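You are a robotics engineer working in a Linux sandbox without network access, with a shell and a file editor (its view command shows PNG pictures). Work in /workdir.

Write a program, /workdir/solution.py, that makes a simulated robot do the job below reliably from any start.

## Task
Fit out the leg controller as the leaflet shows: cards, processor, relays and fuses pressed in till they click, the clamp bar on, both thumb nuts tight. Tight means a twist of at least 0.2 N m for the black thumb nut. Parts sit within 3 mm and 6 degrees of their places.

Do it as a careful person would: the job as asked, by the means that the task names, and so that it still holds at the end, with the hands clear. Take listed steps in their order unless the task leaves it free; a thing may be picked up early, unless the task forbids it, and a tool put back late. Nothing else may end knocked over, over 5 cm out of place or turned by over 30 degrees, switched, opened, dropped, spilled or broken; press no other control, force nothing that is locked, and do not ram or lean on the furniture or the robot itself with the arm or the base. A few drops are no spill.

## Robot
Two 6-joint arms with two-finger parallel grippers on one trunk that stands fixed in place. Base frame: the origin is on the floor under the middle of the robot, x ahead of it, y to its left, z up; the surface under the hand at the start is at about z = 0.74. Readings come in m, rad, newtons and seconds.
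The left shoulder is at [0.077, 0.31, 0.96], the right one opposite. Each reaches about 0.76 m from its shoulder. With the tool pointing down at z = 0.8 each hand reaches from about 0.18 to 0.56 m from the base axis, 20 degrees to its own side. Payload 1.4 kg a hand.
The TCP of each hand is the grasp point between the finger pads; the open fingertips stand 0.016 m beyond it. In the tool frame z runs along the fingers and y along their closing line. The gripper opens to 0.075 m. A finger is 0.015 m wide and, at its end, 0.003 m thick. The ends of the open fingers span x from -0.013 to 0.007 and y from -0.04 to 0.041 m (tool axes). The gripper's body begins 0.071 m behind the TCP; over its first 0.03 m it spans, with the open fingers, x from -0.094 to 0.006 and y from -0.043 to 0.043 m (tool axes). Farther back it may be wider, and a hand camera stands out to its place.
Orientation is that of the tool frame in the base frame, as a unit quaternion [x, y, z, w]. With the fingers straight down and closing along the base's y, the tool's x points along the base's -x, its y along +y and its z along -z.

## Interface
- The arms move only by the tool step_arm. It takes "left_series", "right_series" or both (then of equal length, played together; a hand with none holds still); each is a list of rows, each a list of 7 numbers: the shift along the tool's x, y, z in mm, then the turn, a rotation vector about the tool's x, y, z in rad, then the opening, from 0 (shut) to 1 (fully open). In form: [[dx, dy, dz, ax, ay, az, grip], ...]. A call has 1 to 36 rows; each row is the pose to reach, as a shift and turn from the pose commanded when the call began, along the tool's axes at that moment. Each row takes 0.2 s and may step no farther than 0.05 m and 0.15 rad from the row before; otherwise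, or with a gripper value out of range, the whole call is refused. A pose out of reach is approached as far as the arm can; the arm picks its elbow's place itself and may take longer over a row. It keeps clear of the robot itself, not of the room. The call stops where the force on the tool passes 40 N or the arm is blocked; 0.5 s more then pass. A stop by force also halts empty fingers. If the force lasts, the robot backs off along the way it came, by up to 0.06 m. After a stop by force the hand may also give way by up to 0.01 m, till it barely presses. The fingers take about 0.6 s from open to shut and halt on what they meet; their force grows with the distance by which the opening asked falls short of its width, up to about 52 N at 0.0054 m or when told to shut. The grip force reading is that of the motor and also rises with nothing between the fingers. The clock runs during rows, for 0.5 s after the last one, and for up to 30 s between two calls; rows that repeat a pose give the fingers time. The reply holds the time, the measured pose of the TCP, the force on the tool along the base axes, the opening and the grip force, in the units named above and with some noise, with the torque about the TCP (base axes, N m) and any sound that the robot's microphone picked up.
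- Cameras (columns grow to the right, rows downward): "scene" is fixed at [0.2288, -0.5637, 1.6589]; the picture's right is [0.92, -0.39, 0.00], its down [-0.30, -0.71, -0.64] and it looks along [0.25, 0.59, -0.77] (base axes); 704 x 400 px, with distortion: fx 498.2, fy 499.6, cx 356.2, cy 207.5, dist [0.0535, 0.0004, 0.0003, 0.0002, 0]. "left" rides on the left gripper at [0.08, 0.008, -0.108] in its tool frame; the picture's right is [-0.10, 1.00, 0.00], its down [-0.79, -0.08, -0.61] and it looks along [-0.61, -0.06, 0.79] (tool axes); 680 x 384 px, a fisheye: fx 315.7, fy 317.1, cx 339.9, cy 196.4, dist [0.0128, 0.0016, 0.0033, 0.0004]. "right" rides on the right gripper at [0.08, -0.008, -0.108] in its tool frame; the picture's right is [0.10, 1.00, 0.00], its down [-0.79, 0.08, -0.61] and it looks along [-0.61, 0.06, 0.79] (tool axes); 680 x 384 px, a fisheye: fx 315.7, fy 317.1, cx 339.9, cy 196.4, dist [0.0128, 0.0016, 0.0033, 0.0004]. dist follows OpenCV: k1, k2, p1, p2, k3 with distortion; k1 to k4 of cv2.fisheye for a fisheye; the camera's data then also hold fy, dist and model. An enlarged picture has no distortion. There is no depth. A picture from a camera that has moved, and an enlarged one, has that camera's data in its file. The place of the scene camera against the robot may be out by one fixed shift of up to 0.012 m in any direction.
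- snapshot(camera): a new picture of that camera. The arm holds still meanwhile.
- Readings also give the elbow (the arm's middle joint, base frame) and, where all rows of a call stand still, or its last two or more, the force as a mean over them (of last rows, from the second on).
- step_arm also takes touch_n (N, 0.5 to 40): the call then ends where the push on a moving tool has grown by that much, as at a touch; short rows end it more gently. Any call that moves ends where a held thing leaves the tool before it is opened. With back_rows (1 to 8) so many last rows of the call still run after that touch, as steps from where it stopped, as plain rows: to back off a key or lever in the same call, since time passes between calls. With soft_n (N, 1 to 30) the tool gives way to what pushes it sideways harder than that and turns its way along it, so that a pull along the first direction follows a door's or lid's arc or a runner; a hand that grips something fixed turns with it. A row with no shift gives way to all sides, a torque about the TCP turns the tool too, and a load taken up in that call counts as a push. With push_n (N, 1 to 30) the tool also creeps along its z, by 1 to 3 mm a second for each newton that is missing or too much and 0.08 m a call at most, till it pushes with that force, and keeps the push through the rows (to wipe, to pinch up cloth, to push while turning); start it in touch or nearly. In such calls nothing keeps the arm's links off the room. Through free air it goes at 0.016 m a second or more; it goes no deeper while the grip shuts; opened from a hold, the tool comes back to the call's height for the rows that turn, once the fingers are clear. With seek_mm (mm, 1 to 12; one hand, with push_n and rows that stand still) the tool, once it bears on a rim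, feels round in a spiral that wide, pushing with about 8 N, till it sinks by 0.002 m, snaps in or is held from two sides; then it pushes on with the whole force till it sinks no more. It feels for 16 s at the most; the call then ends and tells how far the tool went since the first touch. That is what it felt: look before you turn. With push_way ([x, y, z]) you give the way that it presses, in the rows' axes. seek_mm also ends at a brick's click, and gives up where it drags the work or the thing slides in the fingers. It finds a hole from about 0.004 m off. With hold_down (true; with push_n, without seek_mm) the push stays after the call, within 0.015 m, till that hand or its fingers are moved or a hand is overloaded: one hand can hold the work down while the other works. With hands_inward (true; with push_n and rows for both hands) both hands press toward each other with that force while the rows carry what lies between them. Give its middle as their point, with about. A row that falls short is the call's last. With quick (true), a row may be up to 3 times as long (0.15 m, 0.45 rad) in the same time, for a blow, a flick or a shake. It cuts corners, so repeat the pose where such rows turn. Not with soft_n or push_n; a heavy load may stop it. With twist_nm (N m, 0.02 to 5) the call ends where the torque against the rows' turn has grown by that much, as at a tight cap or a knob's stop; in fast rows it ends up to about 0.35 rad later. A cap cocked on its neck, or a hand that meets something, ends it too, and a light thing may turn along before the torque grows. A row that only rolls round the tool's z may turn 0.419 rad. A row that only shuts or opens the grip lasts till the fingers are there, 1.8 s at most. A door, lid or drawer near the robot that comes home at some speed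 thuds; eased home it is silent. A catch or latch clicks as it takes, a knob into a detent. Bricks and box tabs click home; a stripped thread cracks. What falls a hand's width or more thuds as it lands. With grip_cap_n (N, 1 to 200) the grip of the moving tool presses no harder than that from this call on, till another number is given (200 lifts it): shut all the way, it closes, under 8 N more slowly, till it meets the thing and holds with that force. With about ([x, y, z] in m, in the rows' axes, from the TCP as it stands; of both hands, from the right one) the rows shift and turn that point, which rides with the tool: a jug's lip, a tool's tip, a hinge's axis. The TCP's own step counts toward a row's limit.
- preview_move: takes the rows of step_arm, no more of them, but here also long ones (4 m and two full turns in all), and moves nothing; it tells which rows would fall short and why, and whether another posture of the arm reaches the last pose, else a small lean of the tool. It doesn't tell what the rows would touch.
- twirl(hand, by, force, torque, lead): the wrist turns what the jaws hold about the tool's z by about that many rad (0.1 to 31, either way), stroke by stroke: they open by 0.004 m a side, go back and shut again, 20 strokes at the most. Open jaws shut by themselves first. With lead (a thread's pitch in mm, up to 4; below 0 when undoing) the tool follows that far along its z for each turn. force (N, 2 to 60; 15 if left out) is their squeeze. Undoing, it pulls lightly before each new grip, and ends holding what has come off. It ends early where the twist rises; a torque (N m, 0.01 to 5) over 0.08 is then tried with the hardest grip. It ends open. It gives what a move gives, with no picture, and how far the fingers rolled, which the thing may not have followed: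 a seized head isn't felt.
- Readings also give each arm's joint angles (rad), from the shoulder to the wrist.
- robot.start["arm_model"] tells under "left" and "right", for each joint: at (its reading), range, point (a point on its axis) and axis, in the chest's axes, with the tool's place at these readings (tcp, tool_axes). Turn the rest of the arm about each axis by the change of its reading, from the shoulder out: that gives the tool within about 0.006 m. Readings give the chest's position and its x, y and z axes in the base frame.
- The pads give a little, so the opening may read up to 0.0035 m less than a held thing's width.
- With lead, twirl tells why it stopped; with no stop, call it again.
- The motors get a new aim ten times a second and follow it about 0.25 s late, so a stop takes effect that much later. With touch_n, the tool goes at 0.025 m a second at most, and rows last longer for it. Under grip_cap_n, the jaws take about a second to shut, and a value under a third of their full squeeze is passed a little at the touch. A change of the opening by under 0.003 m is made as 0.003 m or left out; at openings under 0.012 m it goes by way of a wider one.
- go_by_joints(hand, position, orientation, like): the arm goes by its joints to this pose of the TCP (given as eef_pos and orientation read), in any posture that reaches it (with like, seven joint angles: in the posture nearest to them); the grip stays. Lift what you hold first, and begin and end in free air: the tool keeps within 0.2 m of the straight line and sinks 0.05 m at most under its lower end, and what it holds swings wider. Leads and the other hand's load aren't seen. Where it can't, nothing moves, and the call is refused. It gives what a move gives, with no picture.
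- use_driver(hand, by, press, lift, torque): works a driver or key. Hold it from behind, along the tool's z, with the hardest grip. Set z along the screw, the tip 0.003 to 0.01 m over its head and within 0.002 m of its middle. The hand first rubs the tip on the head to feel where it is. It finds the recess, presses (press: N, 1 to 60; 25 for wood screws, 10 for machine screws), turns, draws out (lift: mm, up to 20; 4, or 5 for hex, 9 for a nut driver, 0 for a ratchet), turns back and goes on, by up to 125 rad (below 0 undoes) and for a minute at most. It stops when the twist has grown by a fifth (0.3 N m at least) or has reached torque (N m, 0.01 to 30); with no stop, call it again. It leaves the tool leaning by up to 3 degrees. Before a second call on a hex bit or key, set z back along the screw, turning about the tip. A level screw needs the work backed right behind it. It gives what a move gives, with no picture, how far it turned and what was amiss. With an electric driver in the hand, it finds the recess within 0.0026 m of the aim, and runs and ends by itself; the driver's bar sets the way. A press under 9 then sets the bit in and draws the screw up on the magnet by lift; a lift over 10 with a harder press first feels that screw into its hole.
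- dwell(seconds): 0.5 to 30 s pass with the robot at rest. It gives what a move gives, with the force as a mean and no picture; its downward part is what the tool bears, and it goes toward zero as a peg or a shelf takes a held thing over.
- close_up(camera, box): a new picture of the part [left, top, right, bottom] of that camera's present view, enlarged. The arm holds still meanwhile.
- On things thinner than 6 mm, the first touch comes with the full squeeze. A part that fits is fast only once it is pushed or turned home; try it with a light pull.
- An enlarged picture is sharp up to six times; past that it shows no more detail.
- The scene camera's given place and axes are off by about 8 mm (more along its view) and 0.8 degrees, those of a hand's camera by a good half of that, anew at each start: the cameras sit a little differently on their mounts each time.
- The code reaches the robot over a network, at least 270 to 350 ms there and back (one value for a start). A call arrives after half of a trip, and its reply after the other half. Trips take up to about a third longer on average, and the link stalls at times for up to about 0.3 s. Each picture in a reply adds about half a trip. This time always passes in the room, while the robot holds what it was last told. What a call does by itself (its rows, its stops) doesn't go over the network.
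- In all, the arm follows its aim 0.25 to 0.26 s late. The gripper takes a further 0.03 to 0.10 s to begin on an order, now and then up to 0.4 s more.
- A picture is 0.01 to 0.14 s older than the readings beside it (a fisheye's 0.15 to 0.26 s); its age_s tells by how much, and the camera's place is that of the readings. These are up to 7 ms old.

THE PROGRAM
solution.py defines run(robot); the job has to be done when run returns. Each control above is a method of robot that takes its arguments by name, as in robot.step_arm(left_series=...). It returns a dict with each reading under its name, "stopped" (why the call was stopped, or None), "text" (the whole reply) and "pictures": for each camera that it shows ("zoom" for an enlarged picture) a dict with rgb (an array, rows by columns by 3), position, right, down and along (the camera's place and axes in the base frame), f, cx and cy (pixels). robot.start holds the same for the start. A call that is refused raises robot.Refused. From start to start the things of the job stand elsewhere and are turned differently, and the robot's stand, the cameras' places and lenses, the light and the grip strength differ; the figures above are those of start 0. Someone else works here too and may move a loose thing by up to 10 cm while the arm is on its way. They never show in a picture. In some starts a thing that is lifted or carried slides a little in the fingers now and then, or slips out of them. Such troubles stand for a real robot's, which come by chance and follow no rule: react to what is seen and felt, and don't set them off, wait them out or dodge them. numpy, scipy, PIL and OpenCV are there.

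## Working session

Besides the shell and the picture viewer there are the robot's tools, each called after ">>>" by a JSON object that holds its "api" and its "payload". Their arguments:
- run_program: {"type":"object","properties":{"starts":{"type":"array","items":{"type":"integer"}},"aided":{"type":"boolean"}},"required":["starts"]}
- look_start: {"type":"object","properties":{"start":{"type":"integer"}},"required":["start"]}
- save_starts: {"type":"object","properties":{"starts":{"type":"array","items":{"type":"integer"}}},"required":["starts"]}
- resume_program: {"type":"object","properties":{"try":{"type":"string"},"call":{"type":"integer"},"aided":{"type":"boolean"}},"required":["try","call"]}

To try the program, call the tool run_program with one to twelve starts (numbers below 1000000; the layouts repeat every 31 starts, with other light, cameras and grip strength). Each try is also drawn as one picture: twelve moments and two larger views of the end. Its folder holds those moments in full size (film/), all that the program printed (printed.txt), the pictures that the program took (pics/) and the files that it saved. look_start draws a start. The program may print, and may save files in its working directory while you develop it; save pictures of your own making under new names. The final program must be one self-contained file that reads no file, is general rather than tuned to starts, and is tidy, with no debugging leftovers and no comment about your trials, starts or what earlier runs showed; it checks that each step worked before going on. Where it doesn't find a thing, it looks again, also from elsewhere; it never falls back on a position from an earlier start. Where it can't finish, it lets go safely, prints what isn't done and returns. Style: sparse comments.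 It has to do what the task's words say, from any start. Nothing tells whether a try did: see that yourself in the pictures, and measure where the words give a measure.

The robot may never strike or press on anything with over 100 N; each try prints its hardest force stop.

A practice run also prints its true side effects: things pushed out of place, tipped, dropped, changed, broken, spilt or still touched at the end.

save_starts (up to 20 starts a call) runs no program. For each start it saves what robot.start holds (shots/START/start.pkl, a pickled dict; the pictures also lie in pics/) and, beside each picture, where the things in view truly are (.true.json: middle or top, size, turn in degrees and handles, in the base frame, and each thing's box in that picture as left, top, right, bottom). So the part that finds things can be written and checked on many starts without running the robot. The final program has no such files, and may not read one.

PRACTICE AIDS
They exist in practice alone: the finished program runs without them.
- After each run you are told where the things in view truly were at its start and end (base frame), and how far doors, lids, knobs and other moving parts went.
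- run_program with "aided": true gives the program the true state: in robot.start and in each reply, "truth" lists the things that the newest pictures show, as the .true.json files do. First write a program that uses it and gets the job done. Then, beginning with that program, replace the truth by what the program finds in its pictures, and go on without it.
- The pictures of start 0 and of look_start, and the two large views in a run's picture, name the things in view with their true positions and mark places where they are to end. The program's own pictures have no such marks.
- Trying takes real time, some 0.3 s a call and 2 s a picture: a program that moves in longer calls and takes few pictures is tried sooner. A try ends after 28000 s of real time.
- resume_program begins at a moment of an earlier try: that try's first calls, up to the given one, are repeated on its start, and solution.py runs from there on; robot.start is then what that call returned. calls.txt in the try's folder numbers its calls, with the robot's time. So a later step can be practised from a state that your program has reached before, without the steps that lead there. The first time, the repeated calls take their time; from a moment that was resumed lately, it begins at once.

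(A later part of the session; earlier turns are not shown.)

```bash
cd /workdir && cat src/50_world.py src/60_moves.py
```

```text
# ---------------------------------------------------------------- what lies where

BENCH = (290, -660), (810, 680)
MARK_COLOURS = {CHASSIS: ('pcb', PCB_TOP), CARD_BOARD: ('mat', 11), FUSE_BOARD: ('mat', 11)}
LOOKALIKES = {'green': ('green',), 'red': ('red', 'orange'), 'orange': ('orange', 'red', 'brass'),
              'yellow': ('yellow', 'brass'), 'dark': MATERIALS}
WHITE = 200.0
VIEW_PLAY = 0.7


class Part:
    def __init__(self, kind, fit, score):
        self.kind, self.model, self.T = kind, kind.model, fit.T
        self.score, self.support = score, fit.quality * fit.seen
        self.arm = self.held = self.width = self.seat = None
        self.doubt, self.tried = 1.0, []

    @property
    def pose(self):
        if self.arm:
            return self.arm.pose @ self.held
        return self.T

    @property
    def centre(self):
        return apply(self.pose, self.model.centre)


class World:
    def __init__(self):
        self.estimate = Estimate()
        self.parts = []
        self.fixtures = []

    @property
    def chassis(self):
        return self.estimate.place(CHASSIS)

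    def over_chassis(self, point):
        return bool(np.all(np.abs(apply(inv(self.chassis), point)[:2]) < [120, 75]))

    def loose(self, kind=None):
        return [p for p in self.parts if p.arm is None and p.seat is None and kind in (None, p.kind)]

    def missing(self, kind):
        return len(kind.seats) - sum(p.kind is kind for p in self.parts)

    def marks(self):
        return [(model, self.estimate.place(model)) for model in self.estimate.found]

    def things(self, without=(), near=None, reach=70):
        """(model, pose) of all things but those named, or of those near a point."""
        out = [(model, T) for model, T in self.marks() + self.fixtures if model not in without]
        out += [(p.model, p.pose if p.seat is None else self.chassis @ p.seat) for p in self.parts if p not in without]
        return [(m, T) for m, T in out if near is None or norm(apply(T, m.centre) - near) < m.radius + reach]

    def find_mark(self, model, view):
        """Search one view for the chassis or a board that is not known yet."""
        colour, height = MARK_COLOURS[model]
        ground = Ground(view, *BENCH, TABLE + height, 4.0)
        for other, T in self.marks():
            ground.open *= 1 - ground.cover(other, T, 8)
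        if ground.mask(colour).sum() * 16 < 9000:
            return False
        starts = flat_guesses(model, colour, [ground], TABLE, 4)
        if not starts:
            return False
        held = stiffness(4, 20) if model is CHASSIS else stiffness([0.5, 0.5, 4], [12, 12, 2])
        starts = [shifted(T, d) for T in starts for d in ([0, 0, 0], [9, 0, 0], [-9, 0, 0], [0, 9, 0], [0, -9, 0])]
        fit = best_fit(model, starts, [view], error=12, held=held, count=400)
        if fit.quality < 0.45 or fit.seen < 120 or overlap(model, fit.T, colour, view)[0] < 0.55:
            return False
        if model is not CHASSIS:
            twin = FUSE_BOARD if model is CARD_BOARD else CARD_BOARD
            if fit_pose(twin, fit.T, [view], error=2, held=held, count=400).quality > fit.quality - 0.08:
                return False
        self.estimate.add(model, fit.T)
        view.arm.correct(model, fit, view)
        view.arm.settled = True
        return True

    def find_leaflet(self, views):
        grounds = [Ground(view, *BENCH, TABLE, 6.0) for view in views]
        for ground in grounds:
            for model, T in self.marks():
                ground.open *= 1 - ground.cover(model, T, 8)
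        fits = [fit_pose(LEAFLET, T, views, self.marks(), 30, stiffness([1, 1, 8], [25, 25, 2]), play=2)
                for T in flat_guesses(LEAFLET_FOOT, 'white', grounds, TABLE, 3)]
        fits = sorted((fit for fit in fits if fit.quality > 0.4), key=lambda fit: -fit.quality * fit.seen)
        self.fixtures = [(LEAFLET, fit.T) for fit in fits[:1]]

    def take_bearings(self, view):
        """Correct the estimate by the marks in a new view."""
        arm = view.arm
        if not arm.settled:
            if CHASSIS in self.estimate.found:
                self.recover(CHASSIS, view)
            else:
                self.find_mark(CHASSIS, view)
            if not arm.settled:
                return
            self.white_balance(view)
        for model, T in self.marks():
            if view.inside(view.project(apply(T, model.wire(12.0)))[0]).mean() > 0.15:
                arm.locate(model, view, self.things([model], apply(T, model.centre), 140))

    def review(self, views):
        """Put earlier views right by what is known now."""
        for view in views:
            self.estimate.moved(view.arm.hand, np.ones(6))
            view.T = view.arm.pose_at(view.q) @ view.arm.mount
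            self.take_bearings(view)
            self.estimate.moved(view.arm.hand, np.ones(6))

    def recover(self, model, view):
        """Find a known mark again where the arm's or the mark's place is far out."""
        colour, height = MARK_COLOURS[model]
        known = self.estimate.place(model)
        ground = Ground(view, known[:2, 3] - 260, known[:2, 3] + 260, TABLE + height, 4.0)
        starts = [T for T in flat_guesses(model, colour, [ground], TABLE, 4) if angle(T[:3, :3], known[:3, :3]) < 1]
        starts = [shifted(T, d) for T in starts + [known]
                  for d in ([0, 0, 0], [9, 0, 0], [-9, 0, 0], [0, 9, 0], [0, -9, 0])]
        fit = best_fit(model, starts, [view], self.things([model]), error=12, held=stiffness(4, 20), count=400)
        if fit.quality < 0.45 or fit.seen < 100:
            return False
        view.arm.correct(model, fit, view)
        view.arm.settled = True
        return True

    def white_balance(self, view):
        spots = np.array([(x + a, y + b, z) for x, y, z in CARD_SEATS for a in (-4, 4) for b in range(-20, 21, 4)])
        uv = view.project(apply(self.chassis, spots))[0]
        uv = uv[view.inside(uv, 2) & (view.cast(self.marks(), uv)[1] == MAT['white'])]
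        if len(uv) > 15:
            white = np.median(view.sample(uv[None])[0], axis=0) / view.gain
            view.arm.gain = np.clip(WHITE / white, 0.75, 1.8)
            view.balance(view.arm.gain)

    def score(self, kind, fit, others):
        """How well a fitted pose agrees with the pictures' edges and colours, and with resting on something."""
        shares, areas = np.array([overlap(kind.model, fit.T, kind.colours[0], v, others) for v in fit.views]).T
        return fit.quality * float(shares @ areas / (areas.sum() + 20)) * self.rests(kind, fit.T, others)

    def rests(self, kind, T, others):
        if T[2, 3] > TABLE + 110 or any(p.arm and norm(p.centre - T[:3, 3]) < 60 for p in self.parts):
            return 1.0
        pts = kind.model.wire(3.0)
        world = apply(T, pts)
        gaps = np.min([world[:, 2] - TABLE] + [m.distance(apply(inv(S), world)) for m, S in others], axis=0)
        sunk = -min(gaps[pts[:, 2] >= 0].min(), (world[:, 2] - TABLE).min())
        return float(step(sunk, 9, 2.5) * step(gaps.min(), 12, 3)) * 0.7 + 0.3

    def best_views(self, point, views, others, count=3):
        """Up to `count` views that show a point large, unhidden and from different sides."""
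        rated = []
        ring = np.array([[0, 0, 8], [12, 0, 6], [-12, 0, 6], [0, 12, 6], [0, -12, 6]])
        for view in views:
            uv, depth = view.project(point + ring)
            shown = view.inside(uv, 3) & (view.cast(others, uv)[0] > depth - 15)
            if shown.mean() > 0.5:
                rated.append((shown.mean() ** 2 * view.f / depth[0], unit(view.T[:3, 3] - point), view))
        out = []
        while rated and len(out) < count:
            _, way, view = rated.pop(int(np.argmax([r[0] for r in rated])))
            out.append(view)
            rated = [(worth * (0.5 + 0.5 * step(norm(w - way), 0.05, 0.4)), w, v) for worth, w, v in rated]
        return out

    def recognise(self, kind, point, views, others, starts=()):
        """The part of that kind near the point, as it fits best; its doubt is how near another way of lying comes."""
        starts = list(starts)
        for view in views[:2]:
            starts += guesses(kind.model, kind.colours, view, point, others, reach=kind.model.radius / 3, keep=7)
        found = self.candidates(kind, starts, views, others)
        if found[0].score > 0.12:
            starts = kind.tumbled(kind.laid_flat(found[0].T))
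            if np.abs(found[0].T[2, :3]).max() < math.cos(12 * DEG):
                starts += kind.tumbled(found[0].T)
            found += self.candidates(kind, starts, views, others)
        best = max(found, key=lambda part: part.score)
        best.doubt = max([0] + [p.score / (best.score + 1e-6) for p in found if kind.turn(p.T, best.T) > 25 * DEG])
        return best

    def candidates(self, kind, starts, views, others):
        rough = [fit_pose(kind.model, T, views, others, 5, stiffness(15, 6), 90, finest=1, play=VIEW_PLAY)
                 for T in starts]
        kept = []
        for fit in sorted(rough, key=lambda fit: -self.score(kind, fit, others)):
            if len(kept) < 4 and all(kind.turn(fit.T, k.T) > 6 * DEG or norm(fit.centre - k.centre) > 2 for k in kept):
                kept.append(fit)
        return sorted((self.refine(kind, fit.T, fit.views, others) for fit in kept), key=lambda part: -part.score)

    def refine(self, kind, T, views, others, error=2.0):
        fit = fit_pose(kind.model, T, views, others, error, stiffness(10, 4), 160, play=VIEW_PLAY)
        return Part(kind, fit, self.score(kind, fit, others))

    def find_at(self, views, places):
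        """Look for missing parts in places where they stand upright."""
        for kind, board, place in places:
            if self.missing(kind) and board in self.estimate.found:
                T = self.estimate.place(board) @ pose(None, place)
                centre = apply(T, kind.model.centre)
                others = self.things(near=centre)
                shown = self.best_views(centre, views, others)
                if shown and all(norm(p.centre - centre) > 10 for p in self.parts):
                    part = self.refine(kind, T, shown, others, 3)
                    DEBUG and part.score > 0.1 and print('   holder', kind.name, centre.round(), round(part.score, 2))
                    if part.score > 0.27:
                        self.parts.append(part)

    def unexplained(self, ground, colour):
        covered = np.zeros(ground.open.shape, np.uint8)
        for model, T in self.things():
            if model is CHASSIS or model not in MARK_COLOURS:
                covered |= ground.cover(model, T, 2, LOOKALIKES.get(colour, ()) if model is CHASSIS else None)
        return ground.open * (1 - covered)

    def lift(self, point, colour, views):
        """Slide a point along the best view's ray to where the other views have that colour, too."""
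        eye = views[0].T[:3, 3]
        floor = TABLE + (PCB_TOP if self.over_chassis(point) else 0)
        heights = floor + np.arange(4, 42, 2.0)
        along = eye + (point - eye) * ((heights - eye[2]) / (point[2] - eye[2]))[:, None]
        cloud = along[:, None] + np.array(list(itertools.product((-9, -3, 3, 9), (-9, -3, 3, 9), (0,))))
        agree = sum(v.mask(colour, v.project(cloud)[0], v.level_for(point, 3)).mean(1) for v in views)
        weight = np.exp(12 * (agree - agree.max()) - 0.5 * ((heights - floor - 18) / 12) ** 2)
        return weight @ along / weight.sum()

    def refresh(self, views, but=()):
        """Put the loose parts that the views show right, and forget those that are gone."""
        for part in self.loose():
            others = self.things([part], part.centre)
            shown = self.best_views(part.centre, views, others)
            if part not in but and part.kind is not BARS and len(shown) > 1:
                found = self.refine(part.kind, part.T, shown, others, 4)
                if found.score < 0.2:
                    self.parts.remove(part)
                elif found.score > part.score - 0.1:
                    part.T, part.score = found.T, found.score

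    def find_bar(self, views, grounds):
        for start in flat_guesses(BAR, 'orange', grounds, TABLE + 15, 1):
            centre = apply(start, BAR.centre)
            others = self.things(near=centre, reach=130)
            shown = [self.best_views(apply(start, [x, 0, 8]), views, others, 2) for x in (-90, 0, 90)]
            shown = list(dict.fromkeys(v for some in shown for v in some))
            starts = [shifted(start, start[:3, :3] @ [x, 0, z]) for x in (-12, 0, 12) for z in (-12, 4)]
            fit = best_fit(BAR, starts, shown, others, error=9, held=stiffness([3, 3, 5], 12), play=VIEW_PLAY)
            score = self.score(BARS, fit, others) if shown else 0
            if score > 0.25:
                self.parts.append(Part(BARS, fit, score))

    def find_parts(self, views, low, high):
        """Add the parts that show in the views, between two corners, and are not known yet."""
        grounds = [Ground(view, low, high, TABLE + 18, 2.0) for view in views]
        if self.missing(BARS):
            self.find_bar(views, grounds)
        self.find_at(views, HOLDERS)
        kinds = [k for k in KINDS if k is not BARS]
        for colour in dict.fromkeys(k.colours[0] for k in kinds):
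            masks, spent = None, np.ones(grounds[0].open.shape, np.float32)
            for _ in range(9):
                wanted = [k for k in kinds if k.colours[0] == colour and self.missing(k)]
                if not wanted:
                    break
                masks = masks or [g.mask(colour) for g in grounds]
                opens = [self.unexplained(g, colour) for g in grounds]
                evidence = cv2.GaussianBlur(sum(m * o for m, o in zip(masks, opens)), (0, 0), 3)
                evidence *= spent / (cv2.GaussianBlur(sum(g.open for g in grounds), (0, 0), 3) + 0.3)
                at = np.unravel_index(evidence.argmax(), evidence.shape)
                if evidence[at] < 0.12:
                    break
                point = grounds[0].point(at)
                others = self.things(near=point)
                shown = self.best_views(point, views, others)
                cv2.circle(spent, (int(at[1]), int(at[0])), 7, 0, -1)
                if shown:
                    point = self.lift(point, colour, shown)
                    found = [self.recognise(k, point, shown, others) for k in wanted]
                    part = max(found, key=lambda p: p.score)
                    DEBUG and print('   cand', colour, point.round(), round(float(evidence[at]), 2), len(shown), [round(float(p.score), 2) for p in found])
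                    if part.score > 0.25:
                        self.parts.append(part)
        if self.estimate.touched:
            self.find_at(views, [(kind, CHASSIS, seat[:3, 3] + share * kind.travel * EZ)
                                 for kind in KINDS for seat in kind.seats for share in (0.05, 0.55)])
# ---------------------------------------------------------------- getting about, and looking round

PARKED = {hand: ik(hand, pose(DOWN, [270, SIDE[hand] * 450, 980]))[0] for hand in HANDS}
UNKNOWN = Model([box((350, 800), (-600, 600), (TABLE, TABLE + STUD_TOP), 'mat')])
SURVEY = [(500, 30), (430, 110), (610, 110), (610, 300), (430, 300), (430, 490), (610, 490)]


class Scout:
    def __init__(self, robot):
        self.robot, self.world = robot, World()
        self.arms = [Arm(robot, hand, self.world.estimate) for hand in HANDS]
        self.failed = {kind: [] for kind in KINDS}
        self.random = np.random.default_rng(0)
        self.surveyed, self.trouble = False, None

    def other(self, arm):
        return self.arms[1 - self.arms.index(arm)]

    def release(self, arm):
        part, arm.part = arm.part, None
        if part:
            part.T, part.arm = part.pose, None

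    def lose(self, part, how):
        if part.arm:
            self.release(part.arm)
        self.world.parts.remove(part)
        raise Lost(f'the {part.kind.name} {how}', part.centre)

    def heights(self, *without):
        things = self.world.things([*without, *(arm.part for arm in self.arms)])
        return Heights(things if self.world.parts else things + [(UNKNOWN, np.eye(4))])

    def cloud(self, arm, poses):
        """Points on the hand and on its load, at each tool pose."""
        pts = hand_at(poses, max(arm.gap, arm.opening), HAND_POINTS)
        return np.concatenate([pts, spread(poses @ arm.part.held, arm.part.model.wire(8.0))], 1) if arm.part else pts

    def apart(self, arm, poses):
        """How far the hand and its load are from the other hand and its load, at each tool pose."""
        other = self.other(arm)
        theirs = spread(np.linalg.inv(poses), self.cloud(other, other.pose[None])[0])
        mine = apply(inv(other.pose), self.cloud(arm, poses))
        return np.min([d.min(1) for d in hand_distance(mine, other.gap) + hand_distance(theirs, arm.gap)], axis=0)

    def clearances(self, arm, heights, way):
        """How far the hand and its load stay from everything, along a way through joint readings."""
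        qs = np.vstack([np.linspace(a, b, int(np.abs(b - a).max() / 0.04) + 2) for a, b in zip(way, way[1:])])
        poses = np.array([arm.pose_at(q) for q in qs])
        pts, other = self.cloud(arm, poses), self.other(arm)
        theirs = arm_links(other.hand, other.q[None]), self.cloud(other, other.pose[None])
        free = [np.minimum(heights.above(pts, 14), pts[..., 0] - 90).min(1), self.apart(arm, poses),
                arms_apart(arm_links(arm.hand, qs), pts, *theirs)]
        return np.min(free, axis=0), poses[:, :3, 3]

    def travel(self, arm, goal, hold=3):
        """Go to the given joint readings, over and round all that is in the way."""
        heights, start, up = self.heights(), ik(arm.hand, arm.aim)[0], np.array([0, -1.0, 0, 0, 0, 0])
        ways = [[start, goal]]
        for d in (0.12, 0.25, 0.45):
            ways += [[start, (start + goal) / 2 + d * up, goal], [start, start + d * up, goal + d * up, goal]]
        back = [arm.joints_at(backed(arm.pose_at(q), 60)) for q in (start, goal)]
        (out, _), (back_in, _) = [(q, m) if m > 0 else (end, 0) for (q, m), end in zip(back, (start, goal))]
        for d in (0, 0.25, 0.45):
            ways.append([start, out, out + d * up, back_in + d * up, back_in, goal])
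        ways.append([start, out, out + 0.3 * up, PARKED[arm.hand], back_in + 0.3 * up, back_in, goal])
        shortfalls = []
        for way in ways:
            free, path = self.clearances(arm, heights, way)
            need = np.minimum.reduce([np.full(len(free), 22.0)] + [
                free[k] - 2 + 0.2 * np.linalg.norm(path - path[k], axis=1) for k in (0, -1)])
            shortfalls.append((need - free).max())
            if shortfalls[-1] <= 0:
                break
        DEBUG and len(shortfalls) > 1 and print('      way', np.round(shortfalls))
        if min(shortfalls) > 14 or free[-1] < -12:
            raise Trouble(f'the {arm.hand} arm has no free way')
        arm.sweep(ways[int(np.argmin(shortfalls))][1:], hold)

    def go(self, arm, T, hold=3):
        q, margin = arm.joints_at(T)
        if margin < -0.02:
            raise Trouble(f'a place is out of the {arm.hand} arm\'s reach')
        self.travel(arm, q, hold)

    def park(self, arm):
        if np.abs(arm.q - PARKED[arm.hand]).max() > 0.15:
            self.travel(arm, PARKED[arm.hand], hold=0)

    def look(self, arm, point=None, radius=None):
        view = arm.look(point, radius)
        self.world.take_bearings(view)
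        return view

    def view_of(self, point, distance, radius=None, earlier=(), arms=None):
        """Take a picture of a place with the free hand that is best put for it."""
        heights, eyes = self.heights(), [view.T[:3, 3] for view in earlier]
        options = [(*vantage(arm, heights, point, distance, eyes), arm) for arm in arms or self.arms if not arm.part]
        q, _, arm = min(options, key=lambda o: o[1] - 0.005 * SIDE[o[2].hand] * point[1])
        if q is None:
            raise Trouble('a place cannot be looked at')
        self.park(self.other(arm))
        arm.opening = FULL_GAP
        self.travel(arm, q)
        return self.look(arm, point, radius) if radius else self.look(arm)

    def ready(self):
        """Learn where each camera sits, and clear the table."""
        unsure = [arm for arm in self.arms if not arm.calibrate()]
        for arm in self.arms:
            self.park(arm)
        for arm in unsure:
            for x, y in SURVEY[::-1]:
                self.view_of(np.array([x, SIDE[arm.hand] * y, TABLE]), 320, arms=[arm])
                if arm.calibrate():
                    break
            self.park(arm)

    def survey(self):
        """Look over the whole bench, each time from other places, and note what is found."""
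        world, views, wander = self.world, [], 50 * self.surveyed
        self.surveyed = True
        for arm in sorted(self.arms, key=lambda a: -np.abs(a.q - PARKED[a.hand]).max()):
            for k, (x, y) in enumerate(SURVEY):
                point = np.append([x, SIDE[arm.hand] * y] + wander * self.random.uniform(-1, 1, 2), TABLE + 15)
                views.append(self.view_of(point, 320 if k else 370, earlier=views[-1:] * (wander > 0), arms=[arm]))
                for board in (CARD_BOARD, FUSE_BOARD):
                    if arm.settled and board not in world.estimate.found:
                        world.find_mark(board, views[-1])
        if not all(arm.settled for arm in self.arms):
            raise Trouble('the chassis was not found')
        world.estimate.fix(CHASSIS)
        world.review(views)
        if not world.fixtures:
            world.find_leaflet(views)
        world.refresh(views)
        world.find_parts(views, *BENCH)

    def search_near(self, point, reach):
        views = []
        for x, y in ((-1, 0), (0, 1), (1, 0), (0, -1)):
            views.append(self.view_of(np.append(point[:2] + 0.4 * reach * np.array([x, y]), TABLE + 15),
                                      200 + reach, earlier=views))
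        self.world.refresh(views)
        self.world.find_parts(views, point[:2] - reach - 40, point[:2] + reach + 40)

    def inspect(self, part):
        """Look at a loose part closely from several sides, till it is sure how it lies."""
        world, views, kind = self.world, [], part.kind
        centre = part.centre
        while len(views) < 2 or (len(views) < 4 and (found.score < 0.35 or found.doubt > 0.88)):
            views.append(self.view_of(centre, 170 + part.model.radius, 45 + part.model.radius, views))
            if len(views) > 1:
                others = world.things([part], centre, 50 + part.model.radius)
                if kind is BARS:
                    found = world.refine(kind, part.T, views, others, 8)
                    found.doubt = 0
                else:
                    found = world.recognise(kind, centre, views, others, [part.T])
                DEBUG and print('    inspect', kind.name, round(found.score, 2), round(found.doubt, 2), fmt(found.T), round(kind.turn(found.T, part.T) / DEG), (found.centre - centre).round(1))
                if found.score < 0.1:
                    break
        if found.score < 0.22:
            self.lose(part, 'is not where it was')
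        part.T, part.score = found.T, found.score
        world.refresh(views, [part])
        world.find_parts(views, centre[:2] - 70, centre[:2] + 70)
```

```bash
cd /workdir && cat src/65_hands.py
```

```text
# ---------------------------------------------------------------- taking, handing on and letting go

WITHDRAWAL = (1, 3, 6, 10, 15, 21, 28, 36, 45, 55)
MOST_SLIDE = 38.0


class Handler(Scout):
    def surroundings(self, part, arm):
        """What may hide or border on a part, as this arm's camera sees it."""
        other = self.other(arm)
        hands = [(gripper_model(round(other.gap * 2) / 2), other.pose)] * (norm(other.pose[:3, 3] - part.centre) < 250)
        return self.world.things([part], part.centre, 90 + part.model.radius) + hands

    def sight(self, part, T, view, error, play=(0.5, 0.5, 0.33)):
        """The part's pose in a view, if it is near T; T itself where too little of it shows."""
        model, others = part.model, self.surroundings(part, view.arm)
        turn, faint = 0.7 if part.arm else [0.25, 0.25, 1.5], None
        for starts, reach in (([T], error), (around(T, view, 7), 8), (around(T, view, 14), 9)):
            fit = best_fit(model, starts, [view], others, reach, held=stiffness(turn, reach * np.array(play)))
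            share, area = overlap(model, fit.T, part.kind.colours[0], view, others)
            DEBUG and print('    sight', round(fit.quality, 2), round(fit.seen), round(share, 2), round(area), (fit.centre - apply(T, model.centre)).round(1), round(part.kind.turn(fit.T, T) / DEG, 1))
            score, found = fit.quality * (0.5 + 0.5 * share) * (fit.seen > 10), between(T, fit.T, min(fit.seen / 30, 1))
            if score > 0.3:
                return found
            if area < 60 and fit.seen < 60:
                return T
            if faint is None and score > 0.19 and norm(fit.centre - apply(T, model.centre)) < 7:
                faint = found
        if not part.arm:
            self.lose(part, 'is not where it was')
        if faint is None:
            raise Trouble(f'the {part.kind.name} does not show as expected')
        return faint

    def close_in(self, arm, part, T, grasp, way, error):
        """Bring the open fingers round a part that is near the pose T, by sight; gives its pose."""
        kind, radius = part.kind, 75 + part.model.radius
        T = self.sight(part, T, self.look(arm, (T @ grasp.T)[:3, 3], radius), error)
        arm.glide(shifted(T @ grasp.T, 22 * way), 13, 5, within=2.5, tries=1)
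        T = self.sight(part, T, self.look(arm, (T @ grasp.T)[:3, 3], radius), 2.5)
        goal = T @ grasp.T
        arm.glide(goal, 8, 3, within=1.2)
        miss = arm.pose[:3, 3] - goal[:3, 3]
        DEBUG and print('    miss', (miss @ goal[:3, :3]).round(1))
        if norm(miss) > 4.5:
            raise Trouble(f'the fingers did not get round the {kind.name}')
        return T

    def shut_on(self, arm, part, T, grasp):
        """Shut the fingers on a part at the pose T, which they set square and in their middle."""
        arm.grip(0)
        DEBUG and print('    shut', round(arm.gap, 1), grasp.width)
        if arm.gap < 0.4 * grasp.width:
            raise Trouble(f'the fingers missed the {part.kind.name}')
        if arm.gap > (grasp.width + 0.4 if part.arm else max(part.kind.widths) + 2):
            raise Trouble(f'the fingers do not lie flat on the {part.kind.name}')
        held, planned = inv(arm.pose) @ T, inv(grasp.T)
        held = turned(held, np.cross(held[:3, :3] @ grasp.T[:3, 1], EY), np.zeros(3))
        held[1, 3] = planned[1, 3]
        part.arm, part.held, part.width, arm.part = arm, held, grasp.width, part

    def track(self, part, view, fresh=False):
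        """Follow a part that may have slid between the fingers; gives how well it then fits the view."""
        kind, tool, others = part.kind, part.arm.pose, self.surroundings(part, part.arm)
        x, y, z = tool[:3, :3].T
        error = 2.5 if fresh else 1.5
        along = np.outer(y, y)
        across = np.eye(3) - along
        ray = unit(across @ (part.centre - view.T[:3, 3]))
        sliding = error ** 2 * (across - 0.8 * np.outer(ray, ray)) + 0.4 ** 2 * along

        def loosely(turn):
            turning = (0.15 * DEG) ** 2 * across + (turn * DEG) ** 2 * along
            return np.linalg.inv(np.block([[turning, 0 * along], [0 * along, sliding]]))

        def fitted(T, reach, held):
            fit = fit_pose(part.model, T, [view], others, reach, held)
            return self.world.score(kind, fit, others), fit

        unmoved, first = fitted(part.pose, 1.2, stiffness(0.3, 0.3))
        score, fit = fitted(part.pose, 2.5, loosely(0.4))
        moved = fitted(part.pose, 2.5, loosely(3 * error))
        if moved[0] > score + 0.035:
            score, fit = moved
        if score < 0.35:
            starts = [shifted(turned(part.pose, y * a * DEG, tool[:3, 3] + 8 * z), d)
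                      for a in (0, -18, 18) for d in (0, -7 * x, 7 * x, -7 * z, 7 * z)]
            moved = max((fitted(start, 5, loosely(3 * error)) for start in starts), key=lambda found: found[0])
            if moved[0] > max(1.3 * score + 0.06, 0.3):
                score, fit = moved
        better = score > max(unmoved + (0 if fresh else 0.06 + 3 / (first.seen + 1)), 0.15)
        DEBUG and print('    hold', round(unmoved, 2), round(score, 2), round(fit.seen), fmt(inv(part.pose) @ fit.T) if better else '', round(part.arm.gap, 1))
        if better:
            part.held = kind.squared(inv(tool) @ fit.T, norm(kind.skew(part.held)))
        return max(score, unmoved)

    def check_hold(self, part, fresh=False):
        """See, in free air, whether and how the part sits in the fingers."""
        arm, kind, world = part.arm, part.kind, self.world
        if arm.empty:
            self.lose(part, 'has left the fingers')
        view = self.look(arm, arm.pose[:3, 3], 50 + part.model.radius)
        score = self.track(part, view, fresh)
        as_thick = part.width - 3.6 < arm.gap < part.width + 0.4
        if kind is not BARS and (not as_thick or fresh and score < 0.42):
            others = self.surroundings(part, arm)
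            found = world.recognise(kind, part.centre, [view], others, [part.pose])
            held = inv(arm.pose) @ found.T
            if found.score > max(1.3 * score + 0.08, 0.42 if as_thick else 0.25) and norm(kind.skew(held)) < 0.25 and \
                    found.support > world.refine(kind, part.pose, [view], others).support:
                DEBUG and print('    rehold', round(found.score, 2), fmt(inv(part.pose) @ found.T))
                square = fit_pose(part.model, arm.pose @ kind.squared(held), [view], others, 1.2, stiffness(0.3, 1))
                fits = world.score(kind, square, others) > 0.8 * found.score
                part.held, score = inv(arm.pose) @ square.T if fits else held, found.score
        if not as_thick:
            part.width = arm.gap + 1
            if score < 0.25:
                raise Awkward(f'the {kind.name} sits askew in the fingers')

    def let_go(self, arm, width, distance=40):
        """Open the fingers a little and draw them away."""
        arm.relax()
        self.release(arm)
        arm.grip(width + 2 * RELEASE)
        start = arm.pose
        self.withdraw(arm, way_up(start), distance)

    def withdraw(self, arm, way, distance, hold=0):
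        """Draw the hand straight away, as far as the arm can without coming to its full stretch."""
        steps = np.array([d for d in WITHDRAWAL if d < distance] + [distance])
        q, margin = arm.joints(slid(arm.pose, steps[:, None] * way))
        q = q[(margin > -0.03) & ((q[:, 2] > min(0.55, arm.q[2])) | (steps < 25))]
        aims = [fk(arm.hand, joints)[0] for joints in q] or [arm.aim]
        arm.play(aims + aims[-1:] * hold)

    def part_hands(self):
        """Draw two hands apart that are close together, by a way that the robot's own guard lets pass."""
        if self.apart(self.arms[0], self.arms[0].pose[None])[0] > 25:
            return
        heights, options = self.heights(), []
        for arm, hand, k in itertools.product(self.arms, self.arms, range(12)):
            way = hand.pose[:3, :3] @ rot(EY * k * math.pi / 6) @ EZ
            poses = slid(arm.pose, np.array(WITHDRAWAL)[:, None] * way)
            gaps = np.minimum(self.apart(arm, poses), heights.above(self.cloud(arm, poses)).min(1))
            if arm.joints(poses)[1].min() > -0.03 and gaps[-1] > gaps[0] + 5:
                options.append((min(gaps.min(), 3) + 0.03 * min(gaps[-1], 40), arm, poses))
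        for _, arm, poses in sorted(options, key=lambda option: -option[0]):
            aims = [arm.command(T) for T in poses]
            if arm.allows(aims):
                DEBUG and print('    parted', arm.hand, round(_, 1), fmt(inv(arm.pose) @ poses[-1]))
                return arm.play(aims + aims[-1:])

    def pick(self, part, arm, grasp):
        goal = part.T @ grasp.T
        way = way_up(goal)
        stand_off = pick_costs(arm, self.heights(part), goal[None], np.array([grasp.width]))[1][0]
        part.tried.append(goal)
        self.park(self.other(arm))
        arm.opening = min(grasp.width + 2 * stand_off, FULL_GAP)
        self.go(arm, shifted(goal, 45 * way))
        part.T = self.close_in(arm, part, part.T, grasp, way, 4)
        self.shut_on(arm, part, part.T, grasp)
        start = arm.pose
        board = None if self.lifts(arm) else self.work_loose(part, start)
        self.withdraw(arm, EZ, 30, hold=3)
        self.check_hold(part, fresh=True)
        if board is not None:
            self.search_near(self.world.estimate.place(board)[:3, 3], 130)

    def lifts(self, arm):
        """Raise a part a little; False if more than its own weight hangs on the hand."""
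        self.withdraw(arm, EZ, 22, hold=4)
        DEBUG and print('    lifted', arm.force, arm.lead)
        return arm.force[2] > -2.6

    def work_loose(self, part, start):
        """Lower a part that has caught on something to the tool pose `start` and twist it free; gives that thing."""
        arm, world, wire = part.arm, self.world, part.model.wire(1.0)
        foot = apply(start @ part.held, wire[wire[:, 2] < wire[:, 2].min() + 5])
        foot = foot[foot[:, 2] > foot[:, 2].min() + 2]
        board, place = min(world.marks(), key=lambda mark: mark[0].distance(apply(inv(mark[1]), foot)).min())
        at = foot[board.distance(apply(inv(place), foot)).argmin()]
        world.estimate.loosen(board, 6, 5)
        for turn in np.array([25, -25, 45, -45]) * DEG:
            arm.push(start, 0, at)
            T = turned(shifted(start, 3 * EZ), turn * EZ, at)
            DEBUG and print('    twist', turn / DEG, at, arm.joints_at(T)[1])
            if arm.joints_at(T)[1] > 0:
                arm.push(T, 0, at)
                if self.lifts(arm):
                    return board
        arm.push(start, 0, at)
        self.let_go(arm, part.width)
        raise Trouble(f'the {part.kind.name} is caught')

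    def drag(self, part):
        """Slide a part, with the fingertips on its top, to a handier place; gives whether that could be tried."""
        heights, top = self.heights(part), apply(part.T, part.kind.body)
        top -= Heights([(part.model, part.T)]).above(top) * EZ
        for shift in free_shifts(self.arms, heights, part)[:20]:
            arm, T = fingertip_pose(self.arms, heights, top, shift)
            if arm:
                break
        else:
            return False
        DEBUG and print('    drag', arm.hand, top.round(), shift.round(), fmt(T))
        self.park(self.other(arm))
        arm.opening = 0.0
        self.go(arm, shifted(T, 35 * EZ))
        for height, stride in ((12, 9), (2, 5)):
            before = part.centre
            part.T = self.sight(part, part.T, self.look(arm, top, 100), 4)
            T, top = shifted(T, part.centre - before), top + part.centre - before
            arm.glide(shifted(T, height * EZ), stride, 3, within=2)
        gone = arm.tow(T, shift, 5, top)
        self.withdraw(arm, EZ, 35)
        part.T, part.tried = shifted(part.T, gone), []
        return True

    def handy_place(self):
        """Where the chassis should stand: a little nearer if a seat is hard to reach and there is room."""
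        world, worst = self.world, hardest_seat(self.arms, self.world.chassis)
        options = [(worst - 3, world.chassis)]
        if worst > 7:
            fixed = Heights(world.things([CHASSIS, *world.parts]))
            loose = Heights([(p.model, p.T) for p in world.parts if not world.over_chassis(p.centre)])
            wire = apply(world.chassis, CHASSIS.wire(4.0)) + EZ
            for a in (0, -10, 10, -25, 25):
                shift = rot(EZ * a * DEG) @ [-MOST_SLIDE, 0, 0]
                way, T = wire + np.linspace(0.3, 1, 5)[:, None, None] * shift, shifted(world.chassis, shift)
                if fixed.above(way, 2).min() > 0:
                    options.append((hardest_seat(self.arms, T) + 3 * (loose.above(way, 3).min() < 0), T))
        return min(options, key=lambda option: option[0])[1][:3, 3]

    def slide_chassis(self):
        """Draw the chassis to its handy place by one of its card slots."""
        world = self.world
        for _ in range(3):
            start, shift = world.chassis, self.handy_place - world.chassis[:3, 3]
            if norm(shift) < 7:
                return
            riders = [p for p in world.parts if world.over_chassis(p.centre)]
            arm, grip = slot_grip(self.arms, self.heights(), start, shift)
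            DEBUG and print('  slide', arm.hand, shift.round(1), fmt(grip))
            self.park(self.other(arm))
            arm.opening = SLOT_WIDTH + 10
            self.go(arm, shifted(start @ grip, 45 * EZ))
            for height, stride in ((22, 13), (0, 8)):
                self.look(arm, (start @ grip)[:3, 3], 100)
                arm.glide(shifted(world.chassis @ grip, height * EZ), stride, 4, within=1.5)
            arm.grip(0)
            DEBUG and print('    shut', round(arm.gap, 1))
            if SLOT_WIDTH - 3.6 < arm.gap < SLOT_WIDTH + 0.5:
                T = arm.pose
                try:
                    arm.tow(T, shift, -4, T[:3, 3], lead=75)
                finally:
                    world.estimate.slide((arm.pose - T)[:2, 3])
            self.let_go(arm, SLOT_WIDTH)
            views = []
            for _ in range(3):
                views.append(self.view_of(world.chassis[:3, 3], 280, earlier=views))
            for part in riders:
                part.T = world.chassis @ inv(start) @ part.T
            DEBUG and print('    slid', fmt(start), fmt(world.chassis))

    def hand_over(self, part, grasp, T):
        giver, taker = part.arm, self.other(part.arm)
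        self.park(taker)
        self.go(giver, T @ inv(part.held))
        before, width = part.held, part.width
        self.check_hold(part)
        if norm(apply(inv(before) @ part.held, part.model.centre) - part.model.centre) > 1.5:
            return
        goal = part.pose @ grasp.T
        taker.opening = min(grasp.width + 2 * RELEASE, FULL_GAP)
        self.failed[part.kind].append((taker.hand, grasp.T))
        self.go(taker, backed(goal, 55))
        try:
            T = self.close_in(taker, part, part.pose, grasp, -goal[:3, 2], 6)
            self.shut_on(taker, part, T, grasp)
        except Trouble:
            taker.grip(grasp.width + 2 * RELEASE)
            self.withdraw(taker, -taker.pose[:3, 2], 55)
            raise
        self.failed[part.kind].pop()
        giver.part = None
        giver.grip(width + 2 * RELEASE)
        self.withdraw(giver, -giver.pose[:3, 2], 55)
        self.park(giver)
        taker.play([taker.aim])
        self.check_hold(part, fresh=True)

    def set_down(self, part):
        """Lay a held part on a clear spot of the table, on a side that it stays on if that can be."""
        arm, kind, heights = part.arm, part.kind, self.heights()
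        wire = kind.model.wire(4.0)
        spots = np.array(list(itertools.product(range(360, 620, 20), range(-440, 441, 20), [TABLE + 1])), float)
        lying, costs = [], []
        for way in kind.tumbled(np.eye(4)) + [pose(DOWN) @ part.held]:
            pts = apply(way, wire)
            foot = pts[pts[:, 2] < pts[:, 2].min() + 1.2]
            T = shifted(way, -apply(way, kind.body) * [1, 1, 0] - pts[:, 2].min() * EZ)
            lying += [pose(rot(EZ * k * math.pi / 6)) @ T for k in range(12)]
            shaky = np.ptp(foot[:, :2], axis=0).min() < 0.25 * np.ptp(pts[:, 2])
            costs += [4 * shaky + (way[2, 2] < 0.9)] * 12
        for room, lift in itertools.product((60, 30, 10), (0, 5, 10)):
            ring = np.array([(r * math.cos(a), r * math.sin(a), 0) for a in np.arange(24) * math.pi / 12
                             for r in np.linspace(0, min(kind.model.radius, 36) + room, 8)])
            clear = spots[heights.above(spots[:, None] + ring, 8).min(1) > 0]
            clear = clear[np.argsort(np.linalg.norm(clear - [440, SIDE[arm.hand] * 120, TABLE], axis=1))[:60:3]]
            if len(clear):
                places = np.array([shifted(T, spot + lift * EZ) for spot in clear for T in lying])
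                poses, pts = places @ inv(part.held), spread(places, wire[::5])
                cost = pick_costs(arm, heights, poses, np.full(len(poses), part.width))[0] + np.tile(costs, len(clear))
                cost[(heights.above(pts, 14).min(1) < 0) | (pts[..., 0].min(1) < 325)] = np.inf
                if np.isfinite(cost.min()):
                    goal = poses[cost.argmin()]
                    self.park(self.other(arm))
                    self.go(arm, shifted(goal, 45 * EZ))
                    arm.glide(shifted(goal, -EZ), 12, 4, within=1.5)
                    self.let_go(arm, part.width)
                    part.tried = []
                    return
        raise Trouble(f'there is no place to lay the {kind.name}')
```

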